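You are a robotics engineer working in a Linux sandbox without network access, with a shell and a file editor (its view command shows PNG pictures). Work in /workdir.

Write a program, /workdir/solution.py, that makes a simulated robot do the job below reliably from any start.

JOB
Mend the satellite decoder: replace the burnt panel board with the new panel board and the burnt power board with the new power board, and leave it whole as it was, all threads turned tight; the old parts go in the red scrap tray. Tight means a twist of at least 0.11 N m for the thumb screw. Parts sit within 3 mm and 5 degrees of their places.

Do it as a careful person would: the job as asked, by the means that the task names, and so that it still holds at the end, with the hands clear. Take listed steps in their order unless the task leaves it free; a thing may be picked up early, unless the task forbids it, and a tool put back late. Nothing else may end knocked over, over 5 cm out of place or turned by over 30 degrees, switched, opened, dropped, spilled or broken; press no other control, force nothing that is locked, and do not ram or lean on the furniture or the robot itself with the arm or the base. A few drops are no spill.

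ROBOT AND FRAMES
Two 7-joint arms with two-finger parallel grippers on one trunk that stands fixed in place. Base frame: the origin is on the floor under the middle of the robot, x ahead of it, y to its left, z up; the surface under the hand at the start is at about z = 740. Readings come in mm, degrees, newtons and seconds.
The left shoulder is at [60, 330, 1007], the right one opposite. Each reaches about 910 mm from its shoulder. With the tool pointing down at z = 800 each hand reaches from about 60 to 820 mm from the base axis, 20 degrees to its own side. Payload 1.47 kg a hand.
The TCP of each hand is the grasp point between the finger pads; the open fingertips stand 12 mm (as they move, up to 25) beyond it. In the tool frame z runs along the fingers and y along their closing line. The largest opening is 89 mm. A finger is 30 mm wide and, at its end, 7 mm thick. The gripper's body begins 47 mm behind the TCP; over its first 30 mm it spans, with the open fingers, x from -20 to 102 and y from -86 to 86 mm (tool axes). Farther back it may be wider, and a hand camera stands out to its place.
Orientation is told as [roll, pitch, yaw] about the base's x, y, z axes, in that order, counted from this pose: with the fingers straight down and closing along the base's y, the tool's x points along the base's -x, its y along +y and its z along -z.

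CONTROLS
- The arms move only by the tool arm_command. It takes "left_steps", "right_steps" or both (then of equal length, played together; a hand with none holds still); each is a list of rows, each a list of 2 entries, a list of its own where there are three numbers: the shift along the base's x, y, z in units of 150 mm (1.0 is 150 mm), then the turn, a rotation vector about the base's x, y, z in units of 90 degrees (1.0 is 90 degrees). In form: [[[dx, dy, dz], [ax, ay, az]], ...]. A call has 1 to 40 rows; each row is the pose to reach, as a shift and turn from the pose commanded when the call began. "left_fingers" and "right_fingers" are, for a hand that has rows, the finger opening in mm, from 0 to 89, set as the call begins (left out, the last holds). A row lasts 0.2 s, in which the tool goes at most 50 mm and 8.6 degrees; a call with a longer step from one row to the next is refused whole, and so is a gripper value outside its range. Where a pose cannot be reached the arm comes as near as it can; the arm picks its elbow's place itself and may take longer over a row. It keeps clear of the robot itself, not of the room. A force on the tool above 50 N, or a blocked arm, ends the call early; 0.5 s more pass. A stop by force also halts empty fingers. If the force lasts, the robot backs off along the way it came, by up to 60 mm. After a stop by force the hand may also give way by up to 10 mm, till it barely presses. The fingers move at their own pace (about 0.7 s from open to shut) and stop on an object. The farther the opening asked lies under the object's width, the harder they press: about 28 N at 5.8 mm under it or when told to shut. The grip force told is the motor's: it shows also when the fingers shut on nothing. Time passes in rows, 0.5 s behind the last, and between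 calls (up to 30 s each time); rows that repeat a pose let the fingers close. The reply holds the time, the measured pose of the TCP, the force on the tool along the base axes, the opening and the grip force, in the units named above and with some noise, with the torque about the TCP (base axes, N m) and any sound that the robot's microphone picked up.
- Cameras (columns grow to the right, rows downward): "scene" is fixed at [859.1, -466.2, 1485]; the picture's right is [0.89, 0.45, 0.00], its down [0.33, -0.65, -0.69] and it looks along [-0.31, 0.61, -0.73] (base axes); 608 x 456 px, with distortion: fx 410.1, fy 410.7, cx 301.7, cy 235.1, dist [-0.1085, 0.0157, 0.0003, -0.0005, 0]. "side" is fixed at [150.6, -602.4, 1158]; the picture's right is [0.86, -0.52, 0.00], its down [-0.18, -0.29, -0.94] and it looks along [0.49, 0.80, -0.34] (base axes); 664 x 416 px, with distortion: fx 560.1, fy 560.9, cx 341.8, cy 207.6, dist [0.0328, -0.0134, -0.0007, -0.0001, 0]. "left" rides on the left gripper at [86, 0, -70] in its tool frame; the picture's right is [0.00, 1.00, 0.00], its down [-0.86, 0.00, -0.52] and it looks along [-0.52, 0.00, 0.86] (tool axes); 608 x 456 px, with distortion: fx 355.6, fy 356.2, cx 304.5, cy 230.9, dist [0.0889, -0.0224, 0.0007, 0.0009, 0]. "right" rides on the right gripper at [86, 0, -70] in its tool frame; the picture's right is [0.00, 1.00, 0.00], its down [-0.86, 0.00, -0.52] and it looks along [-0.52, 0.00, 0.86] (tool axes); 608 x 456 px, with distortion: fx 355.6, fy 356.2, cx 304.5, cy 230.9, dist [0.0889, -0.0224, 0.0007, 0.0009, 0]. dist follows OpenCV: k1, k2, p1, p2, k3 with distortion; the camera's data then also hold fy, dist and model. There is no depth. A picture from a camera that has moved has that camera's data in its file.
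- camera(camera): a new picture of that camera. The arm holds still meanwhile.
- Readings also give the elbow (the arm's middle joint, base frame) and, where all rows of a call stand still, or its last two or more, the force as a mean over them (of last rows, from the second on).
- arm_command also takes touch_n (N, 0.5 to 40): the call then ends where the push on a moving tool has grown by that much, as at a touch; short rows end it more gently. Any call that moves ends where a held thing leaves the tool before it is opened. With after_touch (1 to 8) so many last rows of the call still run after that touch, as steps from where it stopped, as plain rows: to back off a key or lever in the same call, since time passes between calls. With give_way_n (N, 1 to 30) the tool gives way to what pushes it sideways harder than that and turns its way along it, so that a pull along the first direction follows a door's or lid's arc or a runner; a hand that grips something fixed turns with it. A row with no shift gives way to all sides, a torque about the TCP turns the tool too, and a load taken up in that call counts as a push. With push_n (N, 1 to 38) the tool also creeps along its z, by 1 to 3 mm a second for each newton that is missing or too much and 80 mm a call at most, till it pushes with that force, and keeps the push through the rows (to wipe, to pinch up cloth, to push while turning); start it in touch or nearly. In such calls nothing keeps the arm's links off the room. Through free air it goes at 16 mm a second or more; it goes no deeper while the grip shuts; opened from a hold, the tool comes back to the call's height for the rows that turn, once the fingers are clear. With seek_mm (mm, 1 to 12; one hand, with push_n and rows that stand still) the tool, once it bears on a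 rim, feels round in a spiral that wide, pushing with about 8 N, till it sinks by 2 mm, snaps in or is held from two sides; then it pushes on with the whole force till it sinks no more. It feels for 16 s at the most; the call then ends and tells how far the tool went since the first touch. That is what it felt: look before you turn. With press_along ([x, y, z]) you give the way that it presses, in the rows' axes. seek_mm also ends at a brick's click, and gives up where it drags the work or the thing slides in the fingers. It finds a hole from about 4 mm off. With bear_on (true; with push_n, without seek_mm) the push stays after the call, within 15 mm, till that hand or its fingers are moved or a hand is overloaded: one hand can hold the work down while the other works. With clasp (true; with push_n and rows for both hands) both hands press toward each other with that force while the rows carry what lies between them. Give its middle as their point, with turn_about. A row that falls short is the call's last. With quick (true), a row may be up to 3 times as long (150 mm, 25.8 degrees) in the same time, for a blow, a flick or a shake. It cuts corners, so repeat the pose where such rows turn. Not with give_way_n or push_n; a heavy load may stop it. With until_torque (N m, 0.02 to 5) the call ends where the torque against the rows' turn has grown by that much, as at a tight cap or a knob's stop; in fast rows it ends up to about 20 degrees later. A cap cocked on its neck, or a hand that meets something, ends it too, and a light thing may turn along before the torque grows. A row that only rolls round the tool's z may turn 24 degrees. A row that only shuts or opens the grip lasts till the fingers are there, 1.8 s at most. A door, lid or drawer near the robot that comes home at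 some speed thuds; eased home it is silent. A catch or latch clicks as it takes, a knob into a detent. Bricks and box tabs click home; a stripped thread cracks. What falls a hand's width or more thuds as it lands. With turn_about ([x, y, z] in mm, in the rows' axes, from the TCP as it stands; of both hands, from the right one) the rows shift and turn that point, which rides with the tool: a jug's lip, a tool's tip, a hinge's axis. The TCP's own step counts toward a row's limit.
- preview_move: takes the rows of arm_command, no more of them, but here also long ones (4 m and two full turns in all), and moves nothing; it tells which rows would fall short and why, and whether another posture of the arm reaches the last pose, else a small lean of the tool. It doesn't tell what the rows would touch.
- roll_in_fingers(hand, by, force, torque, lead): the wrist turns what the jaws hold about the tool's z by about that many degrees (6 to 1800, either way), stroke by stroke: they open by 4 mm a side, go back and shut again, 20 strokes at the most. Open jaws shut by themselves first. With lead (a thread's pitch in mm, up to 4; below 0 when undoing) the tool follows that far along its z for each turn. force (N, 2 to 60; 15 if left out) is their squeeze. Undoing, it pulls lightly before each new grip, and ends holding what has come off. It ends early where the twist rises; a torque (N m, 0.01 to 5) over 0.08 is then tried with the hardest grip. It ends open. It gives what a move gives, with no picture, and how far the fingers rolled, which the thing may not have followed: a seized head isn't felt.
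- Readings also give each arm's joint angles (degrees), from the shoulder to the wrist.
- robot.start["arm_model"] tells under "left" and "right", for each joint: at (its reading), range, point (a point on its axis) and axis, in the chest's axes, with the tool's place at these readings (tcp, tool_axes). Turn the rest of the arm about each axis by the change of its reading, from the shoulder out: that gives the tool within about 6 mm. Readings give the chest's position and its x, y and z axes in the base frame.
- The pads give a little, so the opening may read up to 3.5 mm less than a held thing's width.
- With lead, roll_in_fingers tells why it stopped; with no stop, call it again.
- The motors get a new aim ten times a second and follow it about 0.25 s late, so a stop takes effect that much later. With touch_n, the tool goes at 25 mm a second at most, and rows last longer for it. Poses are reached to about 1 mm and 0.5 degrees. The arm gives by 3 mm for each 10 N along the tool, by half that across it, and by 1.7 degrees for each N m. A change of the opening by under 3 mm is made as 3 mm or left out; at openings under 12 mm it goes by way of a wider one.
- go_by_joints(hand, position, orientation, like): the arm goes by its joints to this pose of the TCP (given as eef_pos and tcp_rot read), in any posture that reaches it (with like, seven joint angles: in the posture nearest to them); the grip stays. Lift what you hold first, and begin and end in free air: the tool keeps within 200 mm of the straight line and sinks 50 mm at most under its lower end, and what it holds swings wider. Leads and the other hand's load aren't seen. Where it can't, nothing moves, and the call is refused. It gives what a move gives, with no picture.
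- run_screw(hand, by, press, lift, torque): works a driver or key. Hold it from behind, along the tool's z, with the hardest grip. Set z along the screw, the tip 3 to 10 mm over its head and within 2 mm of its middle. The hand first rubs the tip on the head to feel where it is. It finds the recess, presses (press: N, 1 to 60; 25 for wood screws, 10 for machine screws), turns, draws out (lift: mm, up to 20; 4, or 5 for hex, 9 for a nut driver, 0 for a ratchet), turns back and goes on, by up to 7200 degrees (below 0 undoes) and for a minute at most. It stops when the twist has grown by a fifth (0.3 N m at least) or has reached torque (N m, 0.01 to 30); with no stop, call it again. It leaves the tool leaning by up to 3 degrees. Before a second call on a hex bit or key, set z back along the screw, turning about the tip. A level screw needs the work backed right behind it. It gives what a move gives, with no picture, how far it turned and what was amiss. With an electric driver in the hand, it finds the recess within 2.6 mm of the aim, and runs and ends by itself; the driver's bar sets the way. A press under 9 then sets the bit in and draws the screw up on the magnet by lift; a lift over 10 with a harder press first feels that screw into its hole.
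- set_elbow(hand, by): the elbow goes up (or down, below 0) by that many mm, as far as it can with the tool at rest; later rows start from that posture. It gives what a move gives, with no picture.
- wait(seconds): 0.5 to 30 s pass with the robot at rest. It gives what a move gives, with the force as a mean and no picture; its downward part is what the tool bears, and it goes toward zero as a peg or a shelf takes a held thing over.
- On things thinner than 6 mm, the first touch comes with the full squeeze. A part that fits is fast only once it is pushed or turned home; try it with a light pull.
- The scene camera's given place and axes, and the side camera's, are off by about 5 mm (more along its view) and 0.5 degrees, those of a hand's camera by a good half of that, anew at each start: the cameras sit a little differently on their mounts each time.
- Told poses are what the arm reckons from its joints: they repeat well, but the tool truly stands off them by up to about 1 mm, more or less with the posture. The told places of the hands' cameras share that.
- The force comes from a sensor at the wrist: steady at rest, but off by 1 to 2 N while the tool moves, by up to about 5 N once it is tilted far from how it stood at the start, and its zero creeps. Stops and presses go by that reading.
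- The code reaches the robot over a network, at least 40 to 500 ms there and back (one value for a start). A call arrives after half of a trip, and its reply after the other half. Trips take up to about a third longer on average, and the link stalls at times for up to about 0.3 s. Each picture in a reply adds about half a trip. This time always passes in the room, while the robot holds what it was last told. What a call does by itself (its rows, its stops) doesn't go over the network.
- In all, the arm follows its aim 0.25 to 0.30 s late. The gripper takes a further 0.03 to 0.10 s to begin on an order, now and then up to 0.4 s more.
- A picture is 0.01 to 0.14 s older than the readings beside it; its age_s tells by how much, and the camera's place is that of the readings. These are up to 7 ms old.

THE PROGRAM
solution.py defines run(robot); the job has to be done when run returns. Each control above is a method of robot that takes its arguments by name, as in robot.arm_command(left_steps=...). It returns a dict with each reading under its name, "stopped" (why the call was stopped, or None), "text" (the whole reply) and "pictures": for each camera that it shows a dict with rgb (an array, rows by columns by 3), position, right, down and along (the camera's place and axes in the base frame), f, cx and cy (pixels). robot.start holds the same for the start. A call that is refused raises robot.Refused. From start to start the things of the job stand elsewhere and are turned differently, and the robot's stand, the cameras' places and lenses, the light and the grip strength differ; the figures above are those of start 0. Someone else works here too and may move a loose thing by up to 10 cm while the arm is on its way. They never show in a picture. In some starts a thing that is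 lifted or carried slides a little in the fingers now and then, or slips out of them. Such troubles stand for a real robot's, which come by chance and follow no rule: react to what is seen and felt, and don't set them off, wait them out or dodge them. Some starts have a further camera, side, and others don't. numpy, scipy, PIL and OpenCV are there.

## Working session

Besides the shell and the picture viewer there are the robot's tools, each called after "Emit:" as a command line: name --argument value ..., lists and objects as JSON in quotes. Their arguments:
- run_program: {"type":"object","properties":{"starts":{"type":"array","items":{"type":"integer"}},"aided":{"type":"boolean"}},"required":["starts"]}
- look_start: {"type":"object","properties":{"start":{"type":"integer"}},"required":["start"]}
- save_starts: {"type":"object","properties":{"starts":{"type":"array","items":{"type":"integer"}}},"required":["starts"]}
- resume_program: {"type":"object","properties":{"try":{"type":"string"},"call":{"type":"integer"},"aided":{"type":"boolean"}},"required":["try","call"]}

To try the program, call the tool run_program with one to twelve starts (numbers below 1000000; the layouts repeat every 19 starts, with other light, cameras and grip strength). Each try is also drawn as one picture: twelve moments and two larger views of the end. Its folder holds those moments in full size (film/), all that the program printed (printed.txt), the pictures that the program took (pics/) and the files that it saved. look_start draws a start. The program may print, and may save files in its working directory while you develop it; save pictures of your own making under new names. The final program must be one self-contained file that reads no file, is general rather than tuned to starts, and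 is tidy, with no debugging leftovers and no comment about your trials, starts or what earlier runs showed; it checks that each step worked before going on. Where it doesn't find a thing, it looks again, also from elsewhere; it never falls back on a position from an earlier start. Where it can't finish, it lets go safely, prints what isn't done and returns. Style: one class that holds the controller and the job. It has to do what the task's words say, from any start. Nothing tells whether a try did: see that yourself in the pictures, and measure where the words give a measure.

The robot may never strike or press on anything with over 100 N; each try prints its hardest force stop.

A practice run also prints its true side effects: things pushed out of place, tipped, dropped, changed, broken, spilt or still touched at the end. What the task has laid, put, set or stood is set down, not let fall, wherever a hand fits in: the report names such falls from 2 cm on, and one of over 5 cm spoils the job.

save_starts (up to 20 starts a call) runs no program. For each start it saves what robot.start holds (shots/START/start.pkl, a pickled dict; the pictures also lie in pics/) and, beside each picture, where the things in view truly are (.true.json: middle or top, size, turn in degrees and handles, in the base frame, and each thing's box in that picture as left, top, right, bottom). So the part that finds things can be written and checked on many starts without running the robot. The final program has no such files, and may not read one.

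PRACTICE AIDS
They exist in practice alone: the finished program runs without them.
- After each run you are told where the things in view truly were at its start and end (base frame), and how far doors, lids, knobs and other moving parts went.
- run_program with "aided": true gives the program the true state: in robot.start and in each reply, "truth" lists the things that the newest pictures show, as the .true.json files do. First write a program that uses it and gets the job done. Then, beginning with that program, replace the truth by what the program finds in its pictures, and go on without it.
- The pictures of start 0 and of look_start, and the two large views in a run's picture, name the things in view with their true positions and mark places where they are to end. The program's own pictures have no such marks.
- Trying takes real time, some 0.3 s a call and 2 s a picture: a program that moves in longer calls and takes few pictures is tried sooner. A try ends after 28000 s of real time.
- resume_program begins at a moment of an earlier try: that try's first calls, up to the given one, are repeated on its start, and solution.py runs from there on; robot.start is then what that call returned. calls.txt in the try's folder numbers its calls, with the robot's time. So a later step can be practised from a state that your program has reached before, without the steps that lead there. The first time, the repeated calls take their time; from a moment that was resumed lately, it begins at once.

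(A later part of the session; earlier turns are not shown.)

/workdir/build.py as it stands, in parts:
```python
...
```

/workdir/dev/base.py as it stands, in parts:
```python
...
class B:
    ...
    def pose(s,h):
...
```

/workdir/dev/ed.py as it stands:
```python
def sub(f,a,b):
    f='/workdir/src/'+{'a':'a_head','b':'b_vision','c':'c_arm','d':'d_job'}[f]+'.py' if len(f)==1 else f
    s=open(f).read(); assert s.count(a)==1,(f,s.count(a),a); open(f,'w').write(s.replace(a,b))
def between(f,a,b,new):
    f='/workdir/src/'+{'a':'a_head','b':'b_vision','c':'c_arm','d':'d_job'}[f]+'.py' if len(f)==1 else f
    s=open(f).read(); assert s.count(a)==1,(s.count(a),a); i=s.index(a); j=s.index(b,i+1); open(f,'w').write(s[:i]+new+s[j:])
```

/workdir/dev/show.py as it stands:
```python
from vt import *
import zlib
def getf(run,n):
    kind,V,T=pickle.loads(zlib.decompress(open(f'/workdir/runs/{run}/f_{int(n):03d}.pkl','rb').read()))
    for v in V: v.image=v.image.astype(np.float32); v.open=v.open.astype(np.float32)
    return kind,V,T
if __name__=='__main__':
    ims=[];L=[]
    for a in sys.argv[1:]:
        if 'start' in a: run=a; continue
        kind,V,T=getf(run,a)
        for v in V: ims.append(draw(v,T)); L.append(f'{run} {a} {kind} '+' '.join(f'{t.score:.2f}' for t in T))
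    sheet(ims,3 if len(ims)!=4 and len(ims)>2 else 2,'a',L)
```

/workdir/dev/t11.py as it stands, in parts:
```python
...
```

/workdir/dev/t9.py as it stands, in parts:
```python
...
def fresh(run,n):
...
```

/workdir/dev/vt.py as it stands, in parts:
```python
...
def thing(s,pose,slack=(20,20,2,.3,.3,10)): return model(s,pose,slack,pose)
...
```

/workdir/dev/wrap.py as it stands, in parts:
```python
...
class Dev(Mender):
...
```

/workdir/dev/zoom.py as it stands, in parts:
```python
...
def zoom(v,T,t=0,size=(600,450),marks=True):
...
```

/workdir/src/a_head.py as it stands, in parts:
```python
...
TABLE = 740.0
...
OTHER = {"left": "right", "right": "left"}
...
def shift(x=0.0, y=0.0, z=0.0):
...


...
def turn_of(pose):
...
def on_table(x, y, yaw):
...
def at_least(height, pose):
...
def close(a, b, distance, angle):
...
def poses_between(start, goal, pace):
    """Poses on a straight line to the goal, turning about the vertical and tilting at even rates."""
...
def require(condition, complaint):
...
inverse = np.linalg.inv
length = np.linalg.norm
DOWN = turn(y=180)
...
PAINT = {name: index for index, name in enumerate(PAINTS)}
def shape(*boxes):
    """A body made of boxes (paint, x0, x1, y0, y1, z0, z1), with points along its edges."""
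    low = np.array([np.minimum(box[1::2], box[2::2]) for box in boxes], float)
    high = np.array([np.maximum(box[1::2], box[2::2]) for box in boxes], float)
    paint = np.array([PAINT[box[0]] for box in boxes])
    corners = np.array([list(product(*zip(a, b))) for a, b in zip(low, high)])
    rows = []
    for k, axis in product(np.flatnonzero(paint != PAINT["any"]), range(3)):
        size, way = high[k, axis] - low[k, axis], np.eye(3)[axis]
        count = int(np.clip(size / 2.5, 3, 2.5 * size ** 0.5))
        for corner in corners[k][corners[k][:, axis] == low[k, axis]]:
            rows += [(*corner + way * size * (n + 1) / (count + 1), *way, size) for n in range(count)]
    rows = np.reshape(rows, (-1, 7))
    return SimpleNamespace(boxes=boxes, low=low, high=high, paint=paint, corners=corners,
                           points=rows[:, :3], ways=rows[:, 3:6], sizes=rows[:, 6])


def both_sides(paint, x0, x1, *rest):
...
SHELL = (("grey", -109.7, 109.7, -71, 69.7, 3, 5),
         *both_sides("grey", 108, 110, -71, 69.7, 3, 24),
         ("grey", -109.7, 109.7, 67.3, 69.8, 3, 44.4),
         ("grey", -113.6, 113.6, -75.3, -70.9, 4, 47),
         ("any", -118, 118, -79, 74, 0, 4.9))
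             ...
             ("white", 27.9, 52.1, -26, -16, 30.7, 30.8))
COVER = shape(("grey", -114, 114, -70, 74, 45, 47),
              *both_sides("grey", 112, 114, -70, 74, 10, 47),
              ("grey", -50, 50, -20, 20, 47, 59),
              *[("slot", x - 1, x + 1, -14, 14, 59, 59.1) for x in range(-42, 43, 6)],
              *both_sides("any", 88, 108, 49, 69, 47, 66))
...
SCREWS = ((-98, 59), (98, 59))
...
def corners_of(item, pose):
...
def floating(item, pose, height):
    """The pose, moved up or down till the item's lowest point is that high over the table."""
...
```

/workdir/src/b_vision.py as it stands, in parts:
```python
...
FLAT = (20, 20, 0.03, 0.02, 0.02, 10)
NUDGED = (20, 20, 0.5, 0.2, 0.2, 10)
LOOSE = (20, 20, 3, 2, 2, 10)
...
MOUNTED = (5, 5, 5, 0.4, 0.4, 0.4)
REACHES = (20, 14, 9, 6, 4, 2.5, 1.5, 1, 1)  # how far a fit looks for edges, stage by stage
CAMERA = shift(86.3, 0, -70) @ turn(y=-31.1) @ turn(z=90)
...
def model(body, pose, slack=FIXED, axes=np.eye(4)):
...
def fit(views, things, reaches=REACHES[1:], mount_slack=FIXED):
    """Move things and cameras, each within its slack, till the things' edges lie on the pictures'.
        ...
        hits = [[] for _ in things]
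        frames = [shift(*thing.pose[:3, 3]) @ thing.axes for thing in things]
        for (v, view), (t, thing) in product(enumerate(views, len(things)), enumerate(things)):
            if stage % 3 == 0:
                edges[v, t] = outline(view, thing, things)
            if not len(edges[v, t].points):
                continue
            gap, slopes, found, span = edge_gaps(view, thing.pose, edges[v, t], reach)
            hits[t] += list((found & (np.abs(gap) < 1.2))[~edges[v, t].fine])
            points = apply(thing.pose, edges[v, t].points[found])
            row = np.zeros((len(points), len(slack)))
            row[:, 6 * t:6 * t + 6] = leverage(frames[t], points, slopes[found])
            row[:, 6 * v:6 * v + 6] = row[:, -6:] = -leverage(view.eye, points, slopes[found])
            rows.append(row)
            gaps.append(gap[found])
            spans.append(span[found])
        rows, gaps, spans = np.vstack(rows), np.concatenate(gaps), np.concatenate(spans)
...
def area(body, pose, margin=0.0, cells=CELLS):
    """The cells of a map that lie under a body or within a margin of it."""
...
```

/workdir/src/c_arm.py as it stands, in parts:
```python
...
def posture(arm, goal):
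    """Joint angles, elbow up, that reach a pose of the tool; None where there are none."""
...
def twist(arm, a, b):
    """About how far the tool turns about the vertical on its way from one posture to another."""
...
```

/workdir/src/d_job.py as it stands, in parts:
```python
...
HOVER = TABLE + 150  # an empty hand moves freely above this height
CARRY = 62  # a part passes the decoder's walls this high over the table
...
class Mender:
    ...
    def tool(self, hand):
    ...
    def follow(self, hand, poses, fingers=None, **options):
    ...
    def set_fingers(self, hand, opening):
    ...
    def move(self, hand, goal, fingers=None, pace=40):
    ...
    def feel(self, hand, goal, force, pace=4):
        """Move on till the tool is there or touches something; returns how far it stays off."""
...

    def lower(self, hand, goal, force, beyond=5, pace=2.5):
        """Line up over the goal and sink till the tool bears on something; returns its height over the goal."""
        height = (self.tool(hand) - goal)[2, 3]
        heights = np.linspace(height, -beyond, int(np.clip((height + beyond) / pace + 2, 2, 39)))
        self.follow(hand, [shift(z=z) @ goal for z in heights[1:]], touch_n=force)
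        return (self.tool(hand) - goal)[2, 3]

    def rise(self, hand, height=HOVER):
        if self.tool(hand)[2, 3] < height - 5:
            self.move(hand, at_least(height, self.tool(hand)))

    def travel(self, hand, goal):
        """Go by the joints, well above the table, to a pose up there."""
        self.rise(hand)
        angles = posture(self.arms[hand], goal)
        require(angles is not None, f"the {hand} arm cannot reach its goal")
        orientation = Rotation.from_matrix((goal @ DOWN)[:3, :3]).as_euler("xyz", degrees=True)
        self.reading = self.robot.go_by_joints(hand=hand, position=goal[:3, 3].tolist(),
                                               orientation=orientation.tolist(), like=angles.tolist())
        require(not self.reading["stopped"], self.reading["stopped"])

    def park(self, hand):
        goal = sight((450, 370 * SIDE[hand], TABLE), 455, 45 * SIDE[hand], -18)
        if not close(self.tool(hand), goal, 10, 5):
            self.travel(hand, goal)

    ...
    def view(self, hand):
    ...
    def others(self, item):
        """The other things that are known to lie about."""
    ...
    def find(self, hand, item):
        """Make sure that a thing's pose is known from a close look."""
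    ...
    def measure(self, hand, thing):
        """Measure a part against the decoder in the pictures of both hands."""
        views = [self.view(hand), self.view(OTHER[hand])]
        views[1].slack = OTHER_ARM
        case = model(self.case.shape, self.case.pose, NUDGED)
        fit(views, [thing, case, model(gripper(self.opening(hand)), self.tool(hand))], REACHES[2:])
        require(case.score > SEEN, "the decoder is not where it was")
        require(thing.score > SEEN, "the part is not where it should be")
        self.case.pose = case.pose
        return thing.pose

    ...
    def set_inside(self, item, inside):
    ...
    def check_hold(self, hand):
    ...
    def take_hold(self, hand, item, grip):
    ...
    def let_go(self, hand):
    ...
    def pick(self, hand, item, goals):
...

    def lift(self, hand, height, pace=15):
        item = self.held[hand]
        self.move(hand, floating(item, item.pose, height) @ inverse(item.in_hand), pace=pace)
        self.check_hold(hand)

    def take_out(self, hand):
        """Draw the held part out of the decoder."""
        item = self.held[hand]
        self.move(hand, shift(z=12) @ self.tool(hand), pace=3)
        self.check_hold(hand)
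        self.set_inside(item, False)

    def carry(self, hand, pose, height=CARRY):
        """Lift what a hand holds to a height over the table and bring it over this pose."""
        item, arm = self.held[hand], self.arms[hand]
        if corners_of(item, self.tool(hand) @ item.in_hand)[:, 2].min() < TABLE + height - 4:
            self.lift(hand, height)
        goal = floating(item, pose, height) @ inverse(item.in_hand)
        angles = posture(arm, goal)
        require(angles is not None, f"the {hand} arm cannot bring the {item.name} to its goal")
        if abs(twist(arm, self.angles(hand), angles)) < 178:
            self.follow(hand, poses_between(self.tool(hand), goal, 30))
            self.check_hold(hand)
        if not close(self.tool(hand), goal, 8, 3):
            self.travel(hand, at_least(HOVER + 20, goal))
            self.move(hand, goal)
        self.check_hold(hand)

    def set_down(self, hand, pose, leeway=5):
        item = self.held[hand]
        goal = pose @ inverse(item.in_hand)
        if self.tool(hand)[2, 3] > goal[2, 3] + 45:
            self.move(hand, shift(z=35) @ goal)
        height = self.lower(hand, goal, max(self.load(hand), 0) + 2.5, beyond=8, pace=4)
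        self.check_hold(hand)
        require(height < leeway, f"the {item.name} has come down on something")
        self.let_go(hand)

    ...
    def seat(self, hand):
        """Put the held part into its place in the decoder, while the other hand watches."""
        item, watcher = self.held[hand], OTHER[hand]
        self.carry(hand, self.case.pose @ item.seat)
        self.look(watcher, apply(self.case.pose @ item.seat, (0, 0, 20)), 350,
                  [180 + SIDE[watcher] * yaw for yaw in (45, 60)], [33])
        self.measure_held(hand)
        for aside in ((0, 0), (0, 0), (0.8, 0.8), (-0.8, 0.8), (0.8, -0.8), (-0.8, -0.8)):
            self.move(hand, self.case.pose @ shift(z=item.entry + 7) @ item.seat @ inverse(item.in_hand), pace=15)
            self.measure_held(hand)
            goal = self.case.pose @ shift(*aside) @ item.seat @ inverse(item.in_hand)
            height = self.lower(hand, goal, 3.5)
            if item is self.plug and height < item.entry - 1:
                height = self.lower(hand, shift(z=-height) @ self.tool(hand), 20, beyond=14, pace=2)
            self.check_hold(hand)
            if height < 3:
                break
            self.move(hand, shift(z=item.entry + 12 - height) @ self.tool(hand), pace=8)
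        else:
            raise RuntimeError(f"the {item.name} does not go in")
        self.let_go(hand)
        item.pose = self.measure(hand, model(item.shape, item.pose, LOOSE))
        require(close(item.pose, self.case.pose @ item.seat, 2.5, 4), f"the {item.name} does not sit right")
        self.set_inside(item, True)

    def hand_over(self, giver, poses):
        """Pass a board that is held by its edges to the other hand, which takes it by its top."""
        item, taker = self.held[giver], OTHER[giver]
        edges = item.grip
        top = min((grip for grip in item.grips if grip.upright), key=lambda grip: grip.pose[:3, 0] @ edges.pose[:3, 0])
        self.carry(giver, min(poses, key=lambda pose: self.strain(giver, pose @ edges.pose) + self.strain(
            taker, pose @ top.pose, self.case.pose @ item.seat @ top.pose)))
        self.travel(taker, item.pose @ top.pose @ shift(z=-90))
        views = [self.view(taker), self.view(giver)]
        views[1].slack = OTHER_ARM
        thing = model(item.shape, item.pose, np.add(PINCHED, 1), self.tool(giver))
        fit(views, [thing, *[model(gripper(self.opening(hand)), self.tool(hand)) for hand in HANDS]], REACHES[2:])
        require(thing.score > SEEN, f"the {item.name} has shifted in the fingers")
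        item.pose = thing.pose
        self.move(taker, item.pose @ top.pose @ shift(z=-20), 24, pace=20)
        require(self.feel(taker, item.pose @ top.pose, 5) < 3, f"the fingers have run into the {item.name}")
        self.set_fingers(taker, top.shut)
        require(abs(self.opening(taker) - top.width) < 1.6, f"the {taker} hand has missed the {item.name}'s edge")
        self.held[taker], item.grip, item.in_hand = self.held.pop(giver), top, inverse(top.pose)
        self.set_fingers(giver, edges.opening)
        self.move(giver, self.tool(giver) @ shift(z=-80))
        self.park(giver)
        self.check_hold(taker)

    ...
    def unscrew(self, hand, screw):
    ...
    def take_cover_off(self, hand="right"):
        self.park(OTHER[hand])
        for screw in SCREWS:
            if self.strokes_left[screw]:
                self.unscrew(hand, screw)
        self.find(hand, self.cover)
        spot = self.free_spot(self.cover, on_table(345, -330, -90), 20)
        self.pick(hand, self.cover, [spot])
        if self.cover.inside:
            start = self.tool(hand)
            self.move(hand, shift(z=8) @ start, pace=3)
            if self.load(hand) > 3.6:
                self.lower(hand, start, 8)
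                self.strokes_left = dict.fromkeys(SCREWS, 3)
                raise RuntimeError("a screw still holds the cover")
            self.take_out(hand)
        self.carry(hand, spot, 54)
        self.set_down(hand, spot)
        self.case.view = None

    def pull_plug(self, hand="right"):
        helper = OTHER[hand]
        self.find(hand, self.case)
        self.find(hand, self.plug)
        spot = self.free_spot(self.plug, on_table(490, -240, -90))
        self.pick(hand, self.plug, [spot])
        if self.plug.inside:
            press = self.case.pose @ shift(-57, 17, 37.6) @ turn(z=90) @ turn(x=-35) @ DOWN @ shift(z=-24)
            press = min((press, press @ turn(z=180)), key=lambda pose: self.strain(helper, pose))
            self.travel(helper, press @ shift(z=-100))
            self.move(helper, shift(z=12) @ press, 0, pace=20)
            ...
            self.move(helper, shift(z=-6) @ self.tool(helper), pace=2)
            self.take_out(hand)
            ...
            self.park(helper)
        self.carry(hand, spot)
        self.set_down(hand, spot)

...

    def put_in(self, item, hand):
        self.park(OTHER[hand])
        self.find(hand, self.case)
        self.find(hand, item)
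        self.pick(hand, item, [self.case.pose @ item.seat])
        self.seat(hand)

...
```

```bash
cd /workdir/dev && grep -n -B3 "T new power" ../runs/018_start6/log.txt | head -30 | cut -c1-150; python - <<'E'
from ed import *
sub('b','REACHES = (20, 14, 9, 6, 4, 2.5, 1.5, 1, 1)','REACHES = (20, 14, 9, 6, 4, 2.5, 1.5, 1.5, 1.5)')
sub('b','(np.abs(gap) < 1.2)','(np.abs(gap) < 0.4 * span)')
sub('b','NUDGED = ','KNOWN = (0.5, 0.5, 0.3, 0.1, 0.1, 0.2)\nNUDGED = ')
sub('a','("slot", x - 1, x + 1, -14, 14, 59, 59.1)','("slot", x - 1.15, x + 1.15, -14.15, 14.15, 59, 59.1)')
sub('a','("grey", -114, 114, -70, 74, 45, 47),\n              *both_sides("grey", 112, 114, -70, 74, 10, 47)','("grey", -114, 114, -69.7, 73.9, 45, 47),\n              *both_sides("grey", 112, 114, -69.7, 73.9, 10, 47)')
sub('a','count = int(np.clip(size / 2.5, 3, 2.5 * size ** 0.5))','count = 1 if paint[k] == PAINT["slot"] else int(np.clip(size / 2.5, 3, 2.5 * size ** 0.5))')
sub('d','case = model(self.case.shape, self.case.pose, NUDGED)','case = model(shape(*SHELL) if thing.shape is self.cover.shape else self.case.shape, self.case.pose, KNOWN)')
between('d','    def lower(self','    def rise(','''    def lower(self, hand, goal, force, beyond=5, pace=2.5, way=(0, 0, 1)):
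        """Line up over the goal and sink till the tool bears on something; returns its height over the goal."""
        height = (self.tool(hand) - goal)[2, 3]
        heights = np.linspace(height, -beyond, int(np.clip((height + beyond) / pace + 2, 2, 39)))
        self.follow(hand, [shift(*np.multiply(way, z)) @ goal for z in heights[1:]], touch_n=force)
        return (self.tool(hand) - goal)[2, 3]

''')
between('d','    def travel(self','    def park(','''    def swing(self, hand, goal):
        angles = posture(self.arms[hand], goal)
        require(angles is not None, f"the {hand} arm cannot reach its goal")
        orientation = Rotation.from_matrix((goal @ DOWN)[:3, :3]).as_euler("xyz", degrees=True)
        self.reading = self.robot.go_by_joints(hand=hand, position=goal[:3, 3].tolist(),
                                               orientation=orientation.tolist(), like=angles.tolist())
        require(not self.reading["stopped"], self.reading["stopped"])

    def travel(self, hand, goal):
        """Go by the joints, well above the table, to a pose up there; higher up if there is no such way."""
        self.rise(hand)
        try:
            self.swing(hand, goal)
        except self.robot.Refused:
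            self.rise(hand, HOVER + 70)
            self.swing(hand, goal @ shift(z=-70))
            self.move(hand, goal)

''')
sub('d','''        self.travel(taker, item.pose @ top.pose @ shift(z=-90))
''','''        self.set_fingers(taker, 24)
        self.travel(taker, item.pose @ top.pose @ shift(z=-90))
''')
sub('d','shift(z=-20), 24, pace=20)','shift(z=-20), pace=20)')
sub('d','''        for aside in ((0, 0), (0, 0), (0.8, 0.8), (-0.8, 0.8), (0.8, -0.8), (-0.8, -0.8)):
            self.move(hand, self.case.pose @ shift(z=item.entry + 7) @ item.seat @ inverse(item.in_hand), pace=15)
''','''        way = np.array([0, 0.06 if item is self.cover else 0, 1])
        for aside in ((0, 0), (0, 0), (0.8, 0.8), (-0.8, 0.8), (0.8, -0.8), (-0.8, -0.8)):
            above = self.case.pose @ shift(*way * (item.entry + 7)) @ item.seat
            self.move(hand, above @ inverse(item.in_hand), pace=15)
''')
sub('d','height = self.lower(hand, goal, 3.5)','height = self.lower(hand, goal, 3.5, way=self.case.pose[:3, :3] @ way)')
between('d','    def carry(self','    def set_down(','''    def skimming(self, item, pose, least):
        """The pose at the height at which a carried thing just clears what lies about there."""
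        near = area(item.shape, pose, 25)
        tops = [corners_of(other, other.pose)[:, 2].max() - TABLE + 11 for other in self.others(item)
                if (near & area(other.shape, other.pose)).any()]
        return floating(item, pose, max([least, *tops]))

    def carry(self, hand, pose, least=35):
        """Bring what a hand holds over this pose, no higher than it has to go."""
        item, arm, grip = self.held[hand], self.arms[hand], inverse(self.held[hand].in_hand)
        path = [self.skimming(item, step @ item.in_hand, least) @ grip
                for step in (self.tool(hand), *poses_between(self.tool(hand), pose @ grip, 22))]
        if path[0][2, 3] > self.tool(hand)[2, 3]:
            self.move(hand, path[0], pace=15)
            self.check_hold(hand)
        angles = posture(arm, path[-1])
        require(angles is not None, f"the {hand} arm cannot bring the {item.name} to its goal")
        if abs(twist(arm, self.angles(hand), angles)) < 178:
            self.follow(hand, [at_least(self.tool(hand)[2, 3] - 25 * n, step) for n, step in enumerate(path)][1:])
            self.check_hold(hand)
        if not close(self.tool(hand), path[-1], 8, 3):
            self.travel(hand, at_least(HOVER + 20, path[-1]))
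            self.move(hand, path[-1])
        self.check_hold(hand)

''')
between('d','    def lift(self','    def take_out(','')
sub('d','self.carry(hand, spot, 54)','self.carry(hand, spot)')
sub('d','''            taker, pose @ top.pose, self.case.pose @ item.seat @ top.pose)))''','''            taker, pose @ top.pose, self.case.pose @ item.seat @ top.pose)), CARRY)''')
sub('d','''    def put_in(self, item, hand):
        self.park(OTHER[hand])
''','''    def put_in(self, item, hand):
        self.park(OTHER[hand])
        if item is self.cover:
            self.case.view = None  # the cover will hide the decoder, so this hand measures it beforehand
''')
E
python t11.py | head -5; cd ..; python build.py dev troubles=2
```

```text
1-===== find the decoder 0
2-1 t3 survey>park>travel r 471.6 -392.3 1107.1 | 0 18 -45 F -0.2 0.2 0.5 Tz 0.02 w 88.8 0 q -15 -149 
3-      T decoder base [(638.0, -5.0, 763.0, -77.0, 0)]
4:      T new power board [(419.0, 126.0, 752.0, 32.0, 0)]
--
281-   fit hand_over 1.00 [419.1 167.9 812.2] yaw -32.1 tilt [45.   1.6] moved [ 0.1 -1.9 -0. ] [ 0.  -0.  -2.7]
282-153 t336 fit_panel>hand_over>move r 399.9 135.7 849.6 | -45 -2 148 F -0.6 0.0 0.3 Tz -0.05 w 23.7 0 q -4 -46 
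283-154 t338 fit_panel>hand_over>feel r 406.9 147.0 836.6 | -45 -2 148 F -0.2 -0.5 0.5 Tz 0.01 w 23.7 0 q -5 -47 
284:      T new power board [(337.0, 107.0, 752.0, 37.0, 0)]
--
400-220 t445 put_in>pick>move l 335.1 107.7 812.3 | 0 0 127 F -0.1 -0.5 0.1 Tz -0.01 w 35.6 0 q 3 -15 
401-221 t447 put_in>pick>feel l 335.7 107.6 780.0 | 0 0 126 F 0.3 -0.6 -0.1 Tz -0.01 w 35.6 0 q 3 -15 
402-222 t448 pick>take_hold>set_fingers l 335.8 107.6 780.2 | 0 0 126 F 0.3 -0.6 0.3 Tz -0.01 w 23.9 28 q 3 -15 
403:      T new power board [(336.0, 107.0, 752.0, 37.0, 0)]
404-223 t450 carry>lift>move l 336.0 107.8 842.3 | 0 0 126 F 0.0 -0.4 -0.7 Tz -0.02 w 23.9 28 q 3 -16 
405:      T new power board [(336.0, 107.0, 814.0, 37.0, 0)]
406-224 t454 put_in>seat>carry l 470.0 -22.8 842.0 | 0 0 0 F -0.3 -0.5 -0.7 Tz -0.01 w 23.9 28 q 8 -136 
407:      T new power board [(469.0, -23.0, 814.0, -89.0, 0)]
408-225 t459 seat>look>travel r 559.2 -177.1 967.6 | 0 -33 120 F -0.4 -0.5 0.4 Tz -0.03 w 88.3 0 q 0 56 
409:      T new power board [(469.0, -22.0, 814.0, -89.0, 0)]
--
413-   fit measure 0.93 [450.  -77.1 739.7] yaw -89.9 tilt [-0.   0.2] moved [-0.3 -1.6  0. ] [-0.1  0.   0.1]
414-   rel [-54.8  17.9  62.6] yaw 0.7 tilt [-0.1 -0.1]
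415-228 t461 put_in>seat>move l 469.0 -22.4 807.2 | 0 0 0 F 0.0 -0.3 -0.1 Tz -0.01 w 23.9 28 q 8 -136 
416:      T new power board [(468.0, -22.0, 779.0, -90.0, 0)]
417-229 pic left
418-230 pic right
419:      T new power board [(469.0, -22.0, 779.0, -90.0, 0)]
--
421-   fit measure 0.92 [450.4 -77.6 739.5] yaw -89.8 tilt [-0.   0.3] moved [ 0.5  0.4 -0.2] [-0.   0.1  0.1]
018_start1 250 0.94 [ 0.03  0.05 72.75] [ 0.01 -0.67  0.25]
018_start1 258 1.00 [ 0.4  -0.56 72.57] [ 0.48 -0.03  0.27]
018_start1 273 1.00 [  3.04  -1.28 149.44] [0.14 0.82 0.19]
018_start6 249 1.00 [-0.54  0.04 73.34] [ 0.44 -0.21  0.15]
018_start6 252 1.00 [-0.37  0.32 73.59] [ 0.46 -0.25  0.16]
numpy/_core/fromnumeric.py:3860: RuntimeWarning: Mean of empty slice.
  return _methods._mean(a, axis=axis, dtype=dtype,
numpy/_core/_methods.py:144: RuntimeWarning: invalid value encountered in scalar divide
  ret = ret.dtype.type(ret / rcount)
```

Emit:
run_program --starts '[2,4,7,8]' --aided true

```text
start 2: the program ran to its end; ended at 714 s after 293 calls; force stops 0; side effects: none; picture: runs/019_start2/film.png
truly, at the start (base frame, mm): decoder base middle [513.0, 69.0, 763.0], turned -108.0 degrees; new power board middle [703.0, 297.0, 752.0], turned -31.0 degrees; new panel board middle [699.0, 138.0, 744.0], turned -148.0 degrees; vented cover middle [513.0, 68.0, 774.0], turned -108.0 degrees; thumb screw middle [598.0, 144.0, 789.0], turned -108.0 degrees; thumb screw middle [537.0, -42.0, 789.0], turned -108.0 degrees; red scrap tray top [650.0, -260.0, 744.0], turned -90.0 degrees
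truly, at the end (base frame, mm): decoder base middle [450.0, -20.0, 763.0], turned -90.0 degrees; new power board middle [467.0, 35.0, 766.0], turned -90.0 degrees; new panel board middle [399.0, -21.0, 765.0], turned -90.0 degrees; vented cover middle [451.0, -20.0, 773.0], turned -90.0 degrees; thumb screw middle [543.0, -251.0, 751.0], turned 85.0 degrees; thumb screw middle [953.0, -556.0, 748.0], turned -20.0 degrees; burnt panel board middle [602.0, -280.0, 748.0], turned -92.0 degrees; burnt power board middle [680.0, -281.0, 756.0], turned -90.0 degrees; red scrap tray top [650.0, -260.0, 744.0], turned -90.0 degrees; decoder leaflet middle [874.0, 50.0, 873.0], turned -90.0 degrees; scrap tray middle [650.0, -260.0, 754.0], turned -90.0 degrees
Trying to take the cover off: the right hand has no proper hold of the cover
Trying to take the cover off: the cover has come down on something
Trying to tighten thumb screw 1: the screw's head is not between the fingers
stopped
clock 714.2 calls 293

start 4: the program ran to its end; ended at 890 s after 330 calls; force stops 0; side effects: none; picture: runs/019_start4/film.png
truly, at the start (base frame, mm): decoder base middle [546.0, 47.0, 763.0], turned -111.0 degrees; new power board middle [423.0, 366.0, 752.0], turned -24.0 degrees; new panel board middle [647.0, 348.0, 744.0], turned 20.0 degrees; vented cover middle [547.0, 46.0, 774.0], turned -111.0 degrees; thumb screw middle [635.0, 118.0, 789.0], turned -111.0 degrees; thumb screw middle [565.0, -65.0, 789.0], turned -111.0 degrees; red scrap tray top [700.0, -210.0, 744.0], turned -90.0 degrees; scrap tray middle [700.0, -210.0, 754.0], turned -90.0 degrees
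truly, at the end (base frame, mm): decoder base middle [546.0, 46.0, 763.0], turned -111.0 degrees; new power board middle [582.0, 91.0, 766.0], turned -111.0 degrees; new panel board middle [499.0, 64.0, 765.0], turned -111.0 degrees; vented cover middle [547.0, 45.0, 774.0], turned -111.0 degrees; thumb screw middle [635.0, 117.0, 789.0], turned -103.0 degrees; thumb screw middle [565.0, -66.0, 789.0], turned -100.0 degrees; burnt panel board middle [651.0, -190.0, 748.0], turned -91.0 degrees; burnt power board middle [729.0, -259.0, 756.0], turned -90.0 degrees; red scrap tray top [700.0, -210.0, 744.0], turned -90.0 degrees; control board middle [440.0, -595.0, 756.0], turned -90.0 degrees
The decoder is mended.
clock 889.8 calls 330

start 7: the program ran to its end; ended at 805 s after 318 calls; force stops 0; side effects: none; picture: runs/019_start7/film.png
truly, at the start (base frame, mm): decoder base middle [576.0, 83.0, 763.0], turned -94.0 degrees; new power board middle [662.0, 350.0, 752.0], turned -29.0 degrees; new panel board middle [313.0, 256.0, 744.0], turned -28.0 degrees; vented cover middle [577.0, 83.0, 774.0], turned -94.0 degrees; thumb screw middle [640.0, 177.0, 789.0], turned -94.0 degrees; thumb screw middle [627.0, -19.0, 789.0], turned -94.0 degrees; red scrap tray top [650.0, -260.0, 744.0], turned -90.0 degrees
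truly, at the end (base frame, mm): decoder base middle [577.0, 85.0, 763.0], turned -94.0 degrees; new power board middle [597.0, 138.0, 766.0], turned -95.0 degrees; new panel board middle [526.0, 88.0, 765.0], turned -94.0 degrees; vented cover middle [578.0, 84.0, 774.0], turned -94.0 degrees; thumb screw middle [641.0, 178.0, 789.0], turned -90.0 degrees; thumb screw middle [627.0, -17.0, 789.0], turned -82.0 degrees; burnt panel board middle [604.0, -280.0, 748.0], turned -90.0 degrees; burnt power board middle [679.0, -281.0, 756.0], turned -90.0 degrees; red scrap tray top [650.0, -260.0, 744.0], turned -90.0 degrees; scrap tray middle [650.0, -260.0, 754.0], turned -90.0 degrees; control board middle [390.0, -645.0, 756.0], turned -90.0 degrees
The decoder is mended.
clock 804.5 calls 318

start 8: the program ran to its end; ended at 741 s after 319 calls; force stops 0; side effects: none; picture: runs/019_start8/film.png
truly, at the start (base frame, mm): decoder base middle [621.0, 140.0, 763.0], turned -124.0 degrees; new power board middle [423.0, 183.0, 752.0], turned 113.0 degrees; new panel board middle [679.0, 433.0, 744.0], turned 68.0 degrees; vented cover middle [622.0, 140.0, 774.0], turned -124.0 degrees; thumb screw middle [724.0, 190.0, 789.0], turned -124.0 degrees; thumb screw middle [615.0, 27.0, 789.0], turned -124.0 degrees; red scrap tray top [650.0, -210.0, 744.0], turned -90.0 degrees; scrap tray middle [650.0, -210.0, 754.0], turned -90.0 degrees
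truly, at the end (base frame, mm): decoder base middle [622.0, 140.0, 763.0], turned -124.0 degrees; new power board middle [666.0, 176.0, 766.0], turned -124.0 degrees; new panel board middle [579.0, 169.0, 765.0], turned -124.0 degrees; vented cover middle [622.0, 139.0, 774.0], turned -124.0 degrees; thumb screw middle [724.0, 190.0, 789.0], turned -115.0 degrees; thumb screw middle [615.0, 27.0, 789.0], turned -113.0 degrees; burnt panel board middle [602.0, -230.0, 748.0], turned -92.0 degrees; burnt power board middle [680.0, -261.0, 756.0], turned -90.0 degrees; red scrap tray top [650.0, -210.0, 744.0], turned -90.0 degrees; control board middle [390.0, -595.0, 756.0], turned -90.0 degrees; scrap tray middle [650.0, -210.0, 754.0], turned -90.0 degrees; fence unit panel middle [565.0, -650.0, 766.0], turned -90.0 degrees
The decoder is mended.
clock 740.6 calls 319
```

```bash
cd /workdir/dev
./lg 019_start2 86 125 "T (decoder|burnt|link)"; echo; grep -A40 "===== tighten thumb screw 1" ../runs/019_start4/log.txt | grep -E "T thumb|roll|stroke.* w 1[56]" | sed -E 's/\.0([,)])/\1/g' | cut -c1-260 | head -22
```

```text
 fit confirm 0.95 [448.1 -20.2 740.6] yaw -89.8 tilt [-0. -0.1] moved [ 0.1 -0.6 0. ] [-0. 0.1 -0.3]
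87 t274 pick>move r 448.7 -19.6 845.5 | 0 0 -90 F -0.1 -0.2 0.4 Tz -0.01 w 64.4 0 q 2 -51 
88 t277 pick>feel r 447.9 -20.4 813.2 | 0 0 -90 F -0.1 -0.2 0.4 Tz 0.0 w 64.4 0 q 2 -51 
89 t279 take_hold>set_fingers r 448.1 -20.5 813.5 | 0 0 -90 F -0.5 -0.3 0.5 Tz -0.01 w 40.0 28 q 2 -51 
 T vented cover [(451, -20, 773, -90, 1)]
 T thumb screw [(507, 79, 794, -53, 0), (508, -117, 794, -39, 0)]
90 t281 take_cover_off>move r 448.2 -20.4 821.4 | 0 0 -90 F -0.4 -0.5 -2.3 Tz 0.0 w 40.0 28 q 2 -51 
 T vented cover [(451, -19, 781, -90, 1)]
 T thumb screw [(507, 79, 797, -53, 1), (508, -117, 797, -39, 1)]
91 t283 take_out>move r 447.9 -20.7 833.8 | 0 0 -90 F -0.1 -0.3 -2.3 Tz 0.0 w 40.0 28 q 2 -51 
 T vented cover [(450, -20, 794, -90, 1)]
 T thumb screw [(507, 79, 810, -53, 1), (508, -117, 810, -39, 1)]
92 t285 carry>move r 447.8 -20.4 862.3 | 0 0 -90 F 0.0 -0.4 -2.2 Tz 0.0 w 40.0 28 q 3 -51 
 T vented cover [(450, -20, 822, -90, 1)]
 T thumb screw [(507, 79, 838, -53, 1), (508, -117, 838, -39, 1)]
93 t288 take_cover_off>carry r 367.2 -262.1 862.3 | 0 0 -90 F -0.4 0.0 0.4 Tz 0.0 w 0.0 22 q -12 -73 stopped in row 12 (right hand): the held thing left the tool; the com
 T vented cover [(387, -227, 788, -93, 12)]
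 T thumb screw [(548, -250, 753, 108, 166), (537, -402, 748, 159, 90)]
!!!!! 93 RuntimeError('the right hand has no proper hold of the cover')
===== draw the hands clear 93
94 t290 clear_hands>set_fingers l 471.7 391.9 1107.1 | 0 18 45 F 1.0 -0.4 0.2 Tz -0.05 w 88.8 0 q -17 -149 
 T thumb screw [(543, -251, 751, 85, 180), (822, -508, 748, 160, 90)]
95 t291 let_go>set_fingers r 367.2 -262.2 862.2 | 0 0 -90 F -0.1 -0.4 0.4 Tz 0.0 w 64.0 0 q -12 -73 
 T thumb screw [(543, -251, 751, 85, 180), (953, -556, 748, -20, 90)]
96 t293 rise>move r 366.7 -262.2 889.8 | 0 0 -90 F -0.1 0.0 0.2 Tz 0.0 w 64.0 0 q -11 -73 
97 t295 travel>swing r 472.0 -392.1 1107.3 | 0 18 -45 F -0.4 -0.4 0.2 Tz -0.03 w 64.0 0 q -5 -149 
===== take the cover off 97
98 t298 travel>swing r 350.3 -228.9 1009.9 | 0 0 -60 F -0.4 -0.1 0.8 Tz 0.0 w 64.0 0 q 0 -100 
99 t299 look>set_fingers r 351.1 -230.3 1009.8 | 0 0 -60 F 0.0 -0.2 0.4 Tz -0.01 w 88.8 0 q -1 -101 
 recognise cover 3 0.85 0.02 [ 388.8 -221.7 752.7] yaw 87.2 tilt [ -0.4 -11.7]
101 t302 travel>swing r 386.3 -256.6 921.5 | 0 12 -93 F 0.1 -0.5 0.3 Tz -0.01 w 88.8 0 q -1 -89 
 fit confirm 1.00 [ 388.8 -220.8 753.6] yaw 87.3 tilt [ -0.3 -11.8] moved [1. 0.1 0.7] [ 0.1 -0.1 0.1]
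103 t305 pick>move r 386.5 -243.1 856.8 | 1 12 -93 F -0.2 -0.1 0.3 Tz -0.02 w 64.0 0 q 0 -91 
104 t308 pick>feel r 388.0 -235.3 825.1 | 0 12 -93 F -0.4 -0.3 0.3 Tz -0.02 w 64.0 0 q 0 -93 
105 t310 take_hold>set_fingers r 388.2 -235.3 825.2 | 0 12 -93 F -0.2 -0.6 0.4 Tz -0.07 w 40.0 28 q 0 -93 
 T vented cover [(391, -227, 788, -93, 12)]
106 t312 carry>move r 387.2 -235.0 883.5 | 0 12 -93 F 0.0 -0.2 -2.0 Tz -0.02 w 40.0 28 q 0 -88 
 T vented cover [(390, -227, 846, -93, 12)]
107 t318 take_cover_off>carry r 345.9 -330.5 837.8 | 0 0 90 F -0.1 -0.4 -1.8 Tz -0.01 w 40.0 28 q 37 72 
 T vented cover [(344, -330, 795, 90, 0)]
 T fence unit panel [(565, -700, 766, -90, 0)]
108 t321 set_down>lower r 345.2 -329.1 808.0 | 0 0 90 F -0.2 -0.4 -1.6 Tz -0.01 w 40.0 28 q 39 73 TOUCH
 T vented cover [(344, -328, 765, 90, 0)]
!!!!! 108 RuntimeError('the cover has come down on something')
===== draw the hands clear 108
109 t323 clear_hands>set_fingers l 471.7 391.9 1107.0 | 0 18 45 F 1.0 -0.3 0.4 Tz -0.04 w 88.8 0 q -17 -149 
110 t324 carry>move r 344.8 -329.3 838.0 | 0 0 90 F -0.2 -0.5 -1.9 Tz 0.0 w 40.0 28 q 36 72 
 T vented cover [(343, -328, 795, 90, 0)]
111 t326 clear_hands>carry r 399.1 -285.5 837.6 | 0 0 90 F 0.3 -0.4 -1.7 Tz -0.01 w 40.0 27 q 45 84 
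 T vented cover [(398, -284, 794, 90, 0)]
112 t329 set_down>lower r 399.1 -284.4 808.3 | 0 0 90 F -0.2 -0.7 -1.7 Tz 0.0 w 40.0 28 q 48 88 TOUCH
 T vented cover [(398, -283, 765, 90, 0)]
113 t331 let_go>set_fingers r 399.0 -284.5 808.3 | 0 0 90 F -0.2 -0.6 0.3 Tz 0.0 w 63.6 0 q 48 88 
 T vented cover [(398, -283, 764, 90, 0)]
114 t333 rise>move r 398.9 -284.8 889.8 | 0 0 90 F -0.1 -0.5 0.1 Tz -0.01 w 63.6 0 q 40 82 
115 t338 travel>swing r 471.7 -392.1 1107.5 | 0 18 -45 F -0.4 -0.6 0.3 Tz -0.04 w 63.6 0 q 8 -148 
===== take the cover off 115
116 t340 travel>swing r 382.7 -252.2 1009.4 | 0 0 -60 F -0.3 -0.5 0.4 Tz -0.01 w 63.6 0 q -1 -106 
117 t342 look>set_fingers r 382.8 -252.1 1009.4 | 0 0 -60 F -0.2 -0.5 0.4 Tz -0.01 w 88.4 0 q -1 -106 
 recognise cover 3 0.92 0.23 [ 398.1 -284.7 730. ] yaw 89.7 tilt [-0. 0.]
119 t348 travel>swing r 398.2 -284.9 903.0 | 0 0 90 F -0.4 -0.4 0.5 Tz 0.0 w 88.4 0 q 2 97 
 fit confirm 0.91 [ 398.2 -284.4 730.1] yaw 89.6 tilt [0. 0.1] moved [ 0.2 -0.2 0.1] [ 0. 0.1 -0.1]
121 t351 pick>move r 398.2 -284.6 835.3 | 0 0 89 F -0.2 -0.4 0.3 Tz -0.01 w 63.6 0 q 2 98 
122 t354 pick>feel r 398.1 -284.1 802.8 | 0 0 90 F -0.3 -0.4 0.3 Tz -0.01 w 63.6 0 q 2 98 
123 t356 take_hold>set_fingers r 398.1 -284.1 803.1 | 0 0 90 F -0.2 -0.4 0.8 Tz 0.02 w 40.0 28 q 2 98 
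 T vented cover [(397, -283, 765, 90, 0)]
124 t358 carry>move r 397.5 -284.0 838.2 | 0 0 90 F 0.0 -0.6 -1.7 Tz 0.0 w 40.0 28 q 2 97 
 T vented cover [(396, -283, 800, 90, 0)]
125 t360 rise>move r 398.1 -283.3 889.6 | 0 0 90 F 0.1 -0.5 -1.9 Tz -0.01 w 40.0 28 q 3 97 
 T vented cover [(397, -283, 851, 90, 0)]

271 t662 action>tighten>stroke r 504.3 77.1 814.5 | 0 0 62 F -2.8 -3.7 0.7 Tz -0.01 w 15.2 26 q -55 134 
      T thumb screw [(505, 79, 793, -12, 0), (508, -117, 794, -48, 0)]
273 t673 action>tighten>stroke r 504.8 78.6 814.4 | 0 0 62 F 0.0 0.0 -0.4 Tz -0.01 w 16.1 26 q -55 134 
      T thumb screw [(505, 79, 792, 28, 0), (508, -117, 794, -48, 0)]
275 t684 action>tighten>stroke r 505.1 78.5 814.1 | 0 0 62 F 0.3 0.4 -0.3 Tz -0.03 w 16.1 26 q -54 134 
      T thumb screw [(505, 79, 792, 68, 0), (508, -117, 794, -48, 0)]
277 t694 action>tighten>stroke r 505.0 78.7 813.9 | 0 0 62 F 0.2 0.0 -0.5 Tz 0.01 w 15.5 26 q -55 134 
      T thumb screw [(505, 79, 791, 108, 0), (508, -117, 794, -48, 0)]
279 t704 action>tighten>stroke r 505.4 78.1 815.0 | 0 0 63 F 0.5 -0.2 -0.2 Tz -0.02 w 16.1 26 q -54 134 
      T thumb screw [(505, 79, 791, 148, 0), (508, -117, 794, -48, 0)]
281 t717 action>tighten>stroke r 505.2 77.9 813.4 | 0 0 63 F 0.1 0.3 -0.3 Tz -0.01 w 16.1 26 q -55 134 
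      T thumb screw [(505, 79, 790, -171, 0), (508, -117, 794, -48, 0)]
283 t727 action>tighten>stroke r 505.2 78.0 813.4 | 0 0 148 F 0.1 0.5 0.0 Tz 0.0 w 15.5 25 q -41 54 stopped in row 15 (right hand): the torque grew by the amount asked; the commanded pose is now the measured one
      T thumb screw [(505, 79, 789, -45, 0), (508, -117, 794, -48, 0)]
284 t740 action>tighten r 504.9 78.1 814.3 | 0 0 114 F 0.5 0.2 -0.3 Tz 0.0 w 24.5 0 q -46 87 the twist at the wrist rose to the torque asked for fingers rolled: 21.0 strokes: 2
      T thumb screw [(505, 79, 789, -81, 0), (508, -117, 794, -48, 0)]
```

```bash
cd /workdir && grep "=====" runs/019_start8/log.txt | tr '\n' ';'; cat > dev/x1.py <<'E'

def true_now(m, name):
    t = m.reading['truth']; t = t['things'] if isinstance(t, dict) else t
    return [(*x['centre'], x.get('yaw'), x.get('tilt')) for x in t if x['name'] == name]
def experiment(m, hand='right'):
    for s in SCREWS: m.unscrew(hand, s)
    case = m.case.pose
    m.pick(hand, m.cover, [case]); m.set_inside(m.cover, False)
    for y, z in ((0, 9), (50, 9), (100, 9), (135, 9), (165, 9), (165, 9), (165, 20), (165, 30), (165, 40), (165, 50)):
        g = inverse(m.cover.in_hand); now = inverse(case) @ m.tool(hand) @ m.cover.in_hand
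        m.move(hand, case @ shift(now[0, 3], now[1, 3], z) @ g, pace=3)
        m.feel(hand, case @ shift(0, y, z) @ g, 3)
        m.let_go(hand)
        m.find(hand, m.cover)
        print(y, z, set(true_now(m, 'vented cover')), set(true_now(m, 'thumb screw')))
        m.pick(hand, m.cover, [case])
Dev.steps = lambda s: [('x', experiment, s)]
E
python build.py dev troubles=0 resume=019_start7:41 extra=dev/x1.py; grep "=====" runs/019_start7/log.txt | tr '\n' ';'
```

```text
===== find the decoder 0;===== bring the decoder within reach of both hands 9;===== set up the left camera 32;===== set up the right camera 32;===== take the cover off 41;===== pull the link plug 95;===== put the burnt panel board in the tray 115;===== fit the new panel board 133;===== put the link plug back 170;===== put the burnt power board in the tray 193;===== fit the new power board 209;===== put the cover back 230;===== tighten thumb screw 1 254;===== tighten thumb screw 2 273;===== put the decoder back where it stood 292;===== draw the hands clear 316;===== find the decoder 0;===== bring the decoder within reach of both hands 9;===== set up the left camera 32;===== set up the right camera 41;===== take the cover off 41;===== pull the link plug 96;===== put the burnt panel board in the tray 116;===== fit the new panel board 134;===== put the link plug back 169;===== put the burnt power board in the tray 192;===== fit the new power board 208;===== put the cover back 229;===== tighten thumb screw 1 253;===== tighten thumb screw 2 272;===== put the decoder back where it stood 291;===== draw the hands clear 315;
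```

Emit:
resume_program --try "019_start7" --call 41 --aided true

```text
start 7: the program ran to its end; ended at 293 s after 68 calls; force stops 0; side effects: none; picture: runs/020_start7/film.png
truly, at the start (base frame, mm): decoder base middle [576.0, 83.0, 763.0], turned -94.0 degrees; new power board middle [662.0, 350.0, 752.0], turned -29.0 degrees; new panel board middle [313.0, 256.0, 744.0], turned -28.0 degrees; vented cover middle [577.0, 83.0, 774.0], turned -94.0 degrees; thumb screw middle [640.0, 177.0, 789.0], turned -94.0 degrees; thumb screw middle [627.0, -19.0, 789.0], turned -94.0 degrees; red scrap tray top [650.0, -260.0, 744.0], turned -90.0 degrees
truly, at the end (base frame, mm): decoder base middle [452.0, -21.0, 763.0], turned -90.0 degrees; new power board middle [662.0, 350.0, 752.0], turned -29.0 degrees; new panel board middle [313.0, 256.0, 744.0], turned -28.0 degrees; vented cover middle [453.0, -21.0, 774.0], turned -90.0 degrees; thumb screw middle [510.0, 77.0, 794.0], turned -55.0 degrees; thumb screw middle [509.0, -119.0, 794.0], turned -52.0 degrees; red scrap tray top [650.0, -260.0, 744.0], turned -90.0 degrees; scrap tray middle [650.0, -260.0, 754.0], turned -90.0 degrees; control board middle [390.0, -645.0, 756.0], turned -90.0 degrees
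Trying to x: the right arm cannot reach its goal
stopped
clock 292.0 calls 109
```

```bash
cd /workdir && dev/lg 020_start7 84 125 "T (decoder|burnt|link|new|red|scrap|control|fence)|swing"; ls runs/020_start7/f_*
```

```text
84 t253 unscrew>stroke r 509.8 -119.0 817.2 | 0 0 5 F -0.4 -0.5 0.4 Tz 0.0 w 16.0 28 q 49 -141 
 T thumb screw [(510, 77, 794, -52, 0), (510, -119, 794, -51, 0)]
85 t254 unscrew>set_fingers r 509.9 -119.1 817.0 | 0 0 5 F 0.1 -0.2 0.3 Tz 0.0 w 28.4 0 q 49 -141 
86 t256 rise>move r 509.9 -118.1 889.8 | 0 0 5 F 0.5 -0.1 0.2 Tz -0.01 w 28.4 0 q 56 -147 
 fit confirm 0.92 [451.6 -20.3 740.4] yaw -90.2 tilt [ 0.1 -0.2] moved [-0.2 0.5 0.1] [0. 0.1 0. ]
89 t261 pick>move r 451.5 -20.1 844.9 | 0 0 -90 F 0.5 0.1 0.1 Tz 0.0 w 64.4 0 q 2 -50 
90 t264 pick>feel r 451.9 -20.4 813.0 | 0 0 -90 F 0.2 -0.2 0.4 Tz 0.0 w 64.4 0 q 2 -50 
91 t266 take_hold>set_fingers r 451.8 -20.3 813.3 | 0 0 -90 F 0.0 -0.6 1.1 Tz -0.03 w 40.0 28 q 3 -51 
 T vented cover [(454, -21, 773, -90, 1)]
 T thumb screw [(510, 77, 794, -52, 0), (510, -119, 794, -52, 0)]
92 t267 experiment>move r 451.3 -20.0 822.1 | 0 0 -90 F 0.6 -0.1 -2.3 Tz 0.0 w 40.0 28 q 3 -50 
 T vented cover [(454, -20, 782, -90, 2)]
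 T thumb screw [(510, 78, 799, -56, 2), (510, -118, 799, -52, 2)]
93 t269 experiment>feel r 451.1 -20.1 822.6 | 0 0 -90 F 0.5 -0.4 -2.3 Tz 0.0 w 40.0 28 q 3 -50 
 T vented cover [(453, -21, 783, -91, 1)]
 T thumb screw [(510, 77, 799, -56, 1), (509, -118, 799, -52, 1)]
94 t270 let_go>set_fingers r 451.2 -20.1 822.8 | 0 0 -90 F 0.6 -0.2 0.7 Tz -0.01 w 63.6 0 q 3 -50 
 T vented cover [(453, -21, 774, -90, 1)]
 T thumb screw [(510, 77, 794, -55, 0), (509, -119, 794, -52, 0)]
95 t272 rise>move r 450.9 -20.4 889.9 | 0 0 -90 F 0.2 -0.3 0.0 Tz -0.01 w 63.6 0 q 3 -50 
97 t274 look>set_fingers r 453.8 17.0 1009.9 | 0 0 -90 F 0.5 0.0 0.4 Tz 0.0 w 88.4 0 q 5 -48 
 recognise cover 2 0.56 0.00 [ 148.2 -127. 730. ] yaw 89.6 tilt [0. 0.]
 recognise cover 0 None
!!!!! 109 RuntimeError('the right arm cannot reach its goal')
runs/020_start7/f_044.pkl
runs/020_start7/f_046.pkl
runs/020_start7/f_067.pkl
runs/020_start7/f_088.pkl
runs/020_start7/f_098.pkl
runs/020_start7/f_100.pkl
```

```bash
cd /workdir && cat > dev/x1.py <<'E'

def true_now(m, name):
    t = m.reading['truth']; t = t['things'] if isinstance(t, dict) else t
    return [tuple(int(v) for v in (*x['centre'], x.get('yaw'), x.get('tilt'))) for x in t if x['name'] == name]
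def experiment(m, hand='right'):
    case = on_table(451.6, -20.3, -90.2); c = m.cover; c.inside = False
    m.take_hold(hand, c, min(c.grips, key=lambda g: length(turn_of(inverse(case @ g.pose) @ m.tool(hand)))))
    for y, z in ((30, 9), (60, 9), (100, 9), (135, 9), (165, 9), (165, 9), (165, 20), (165, 30), (165, 40), (165, 50)):
        g = inverse(c.in_hand); now = inverse(case) @ m.tool(hand)
        m.move(hand, case @ shift(now[0, 3], now[1, 3], z) @ g, pace=3)
        m.feel(hand, case @ shift(0, y, z) @ g, 3, pace=6)
        m.let_go(hand)
        t = model(COVER, c.pose @ shift(z=-z - (0 if y < 70 else 10)), (20, 20, 10, 10, 10, 10)); fit([m.view(hand)], [t], REACHES)
        print(y, z, *set(true_now(m, 'vented cover')), *set(true_now(m, 'thumb screw')))
        m.move(hand, t.pose @ g @ shift(z=-30)); m.feel(hand, t.pose @ g, 4)
        m.take_hold(hand, c, min(c.grips, key=lambda g: length(turn_of(inverse(case @ g.pose) @ m.tool(hand)))))
Dev.steps = lambda s: [('x', experiment, s)]
E
python build.py dev troubles=0 resume=019_start7:41 extra=dev/x1.py; dev/lg 019_start7 86 90 "T "
```

```text
 fit confirm 0.90 [451.9 -19.4 740.3] yaw -90.1 tilt [ 0.1 -0.1] moved [-0.6 0.6 0.2] [-0. 0.1 0.1]
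87 t260 pick>move r 451.6 -19.2 844.7 | 0 0 -90 F 0.4 -0.1 0.6 Tz 0.0 w 64.4 0 q 2 -50 
88 t262 pick>feel r 452.8 -19.0 813.1 | 0 0 -90 F 0.3 -0.2 0.4 Tz 0.0 w 64.4 0 q 2 -50 
89 t264 take_hold>set_fingers r 452.5 -18.9 813.3 | 0 0 -90 F -0.2 -0.4 1.0 Tz -0.03 w 40.0 28 q 2 -50 
90 t266 take_cover_off>move r 452.3 -19.5 820.6 | 0 0 -90 F 0.5 -0.4 -1.9 Tz -0.01 w 40.0 28 q 2 -50 
```

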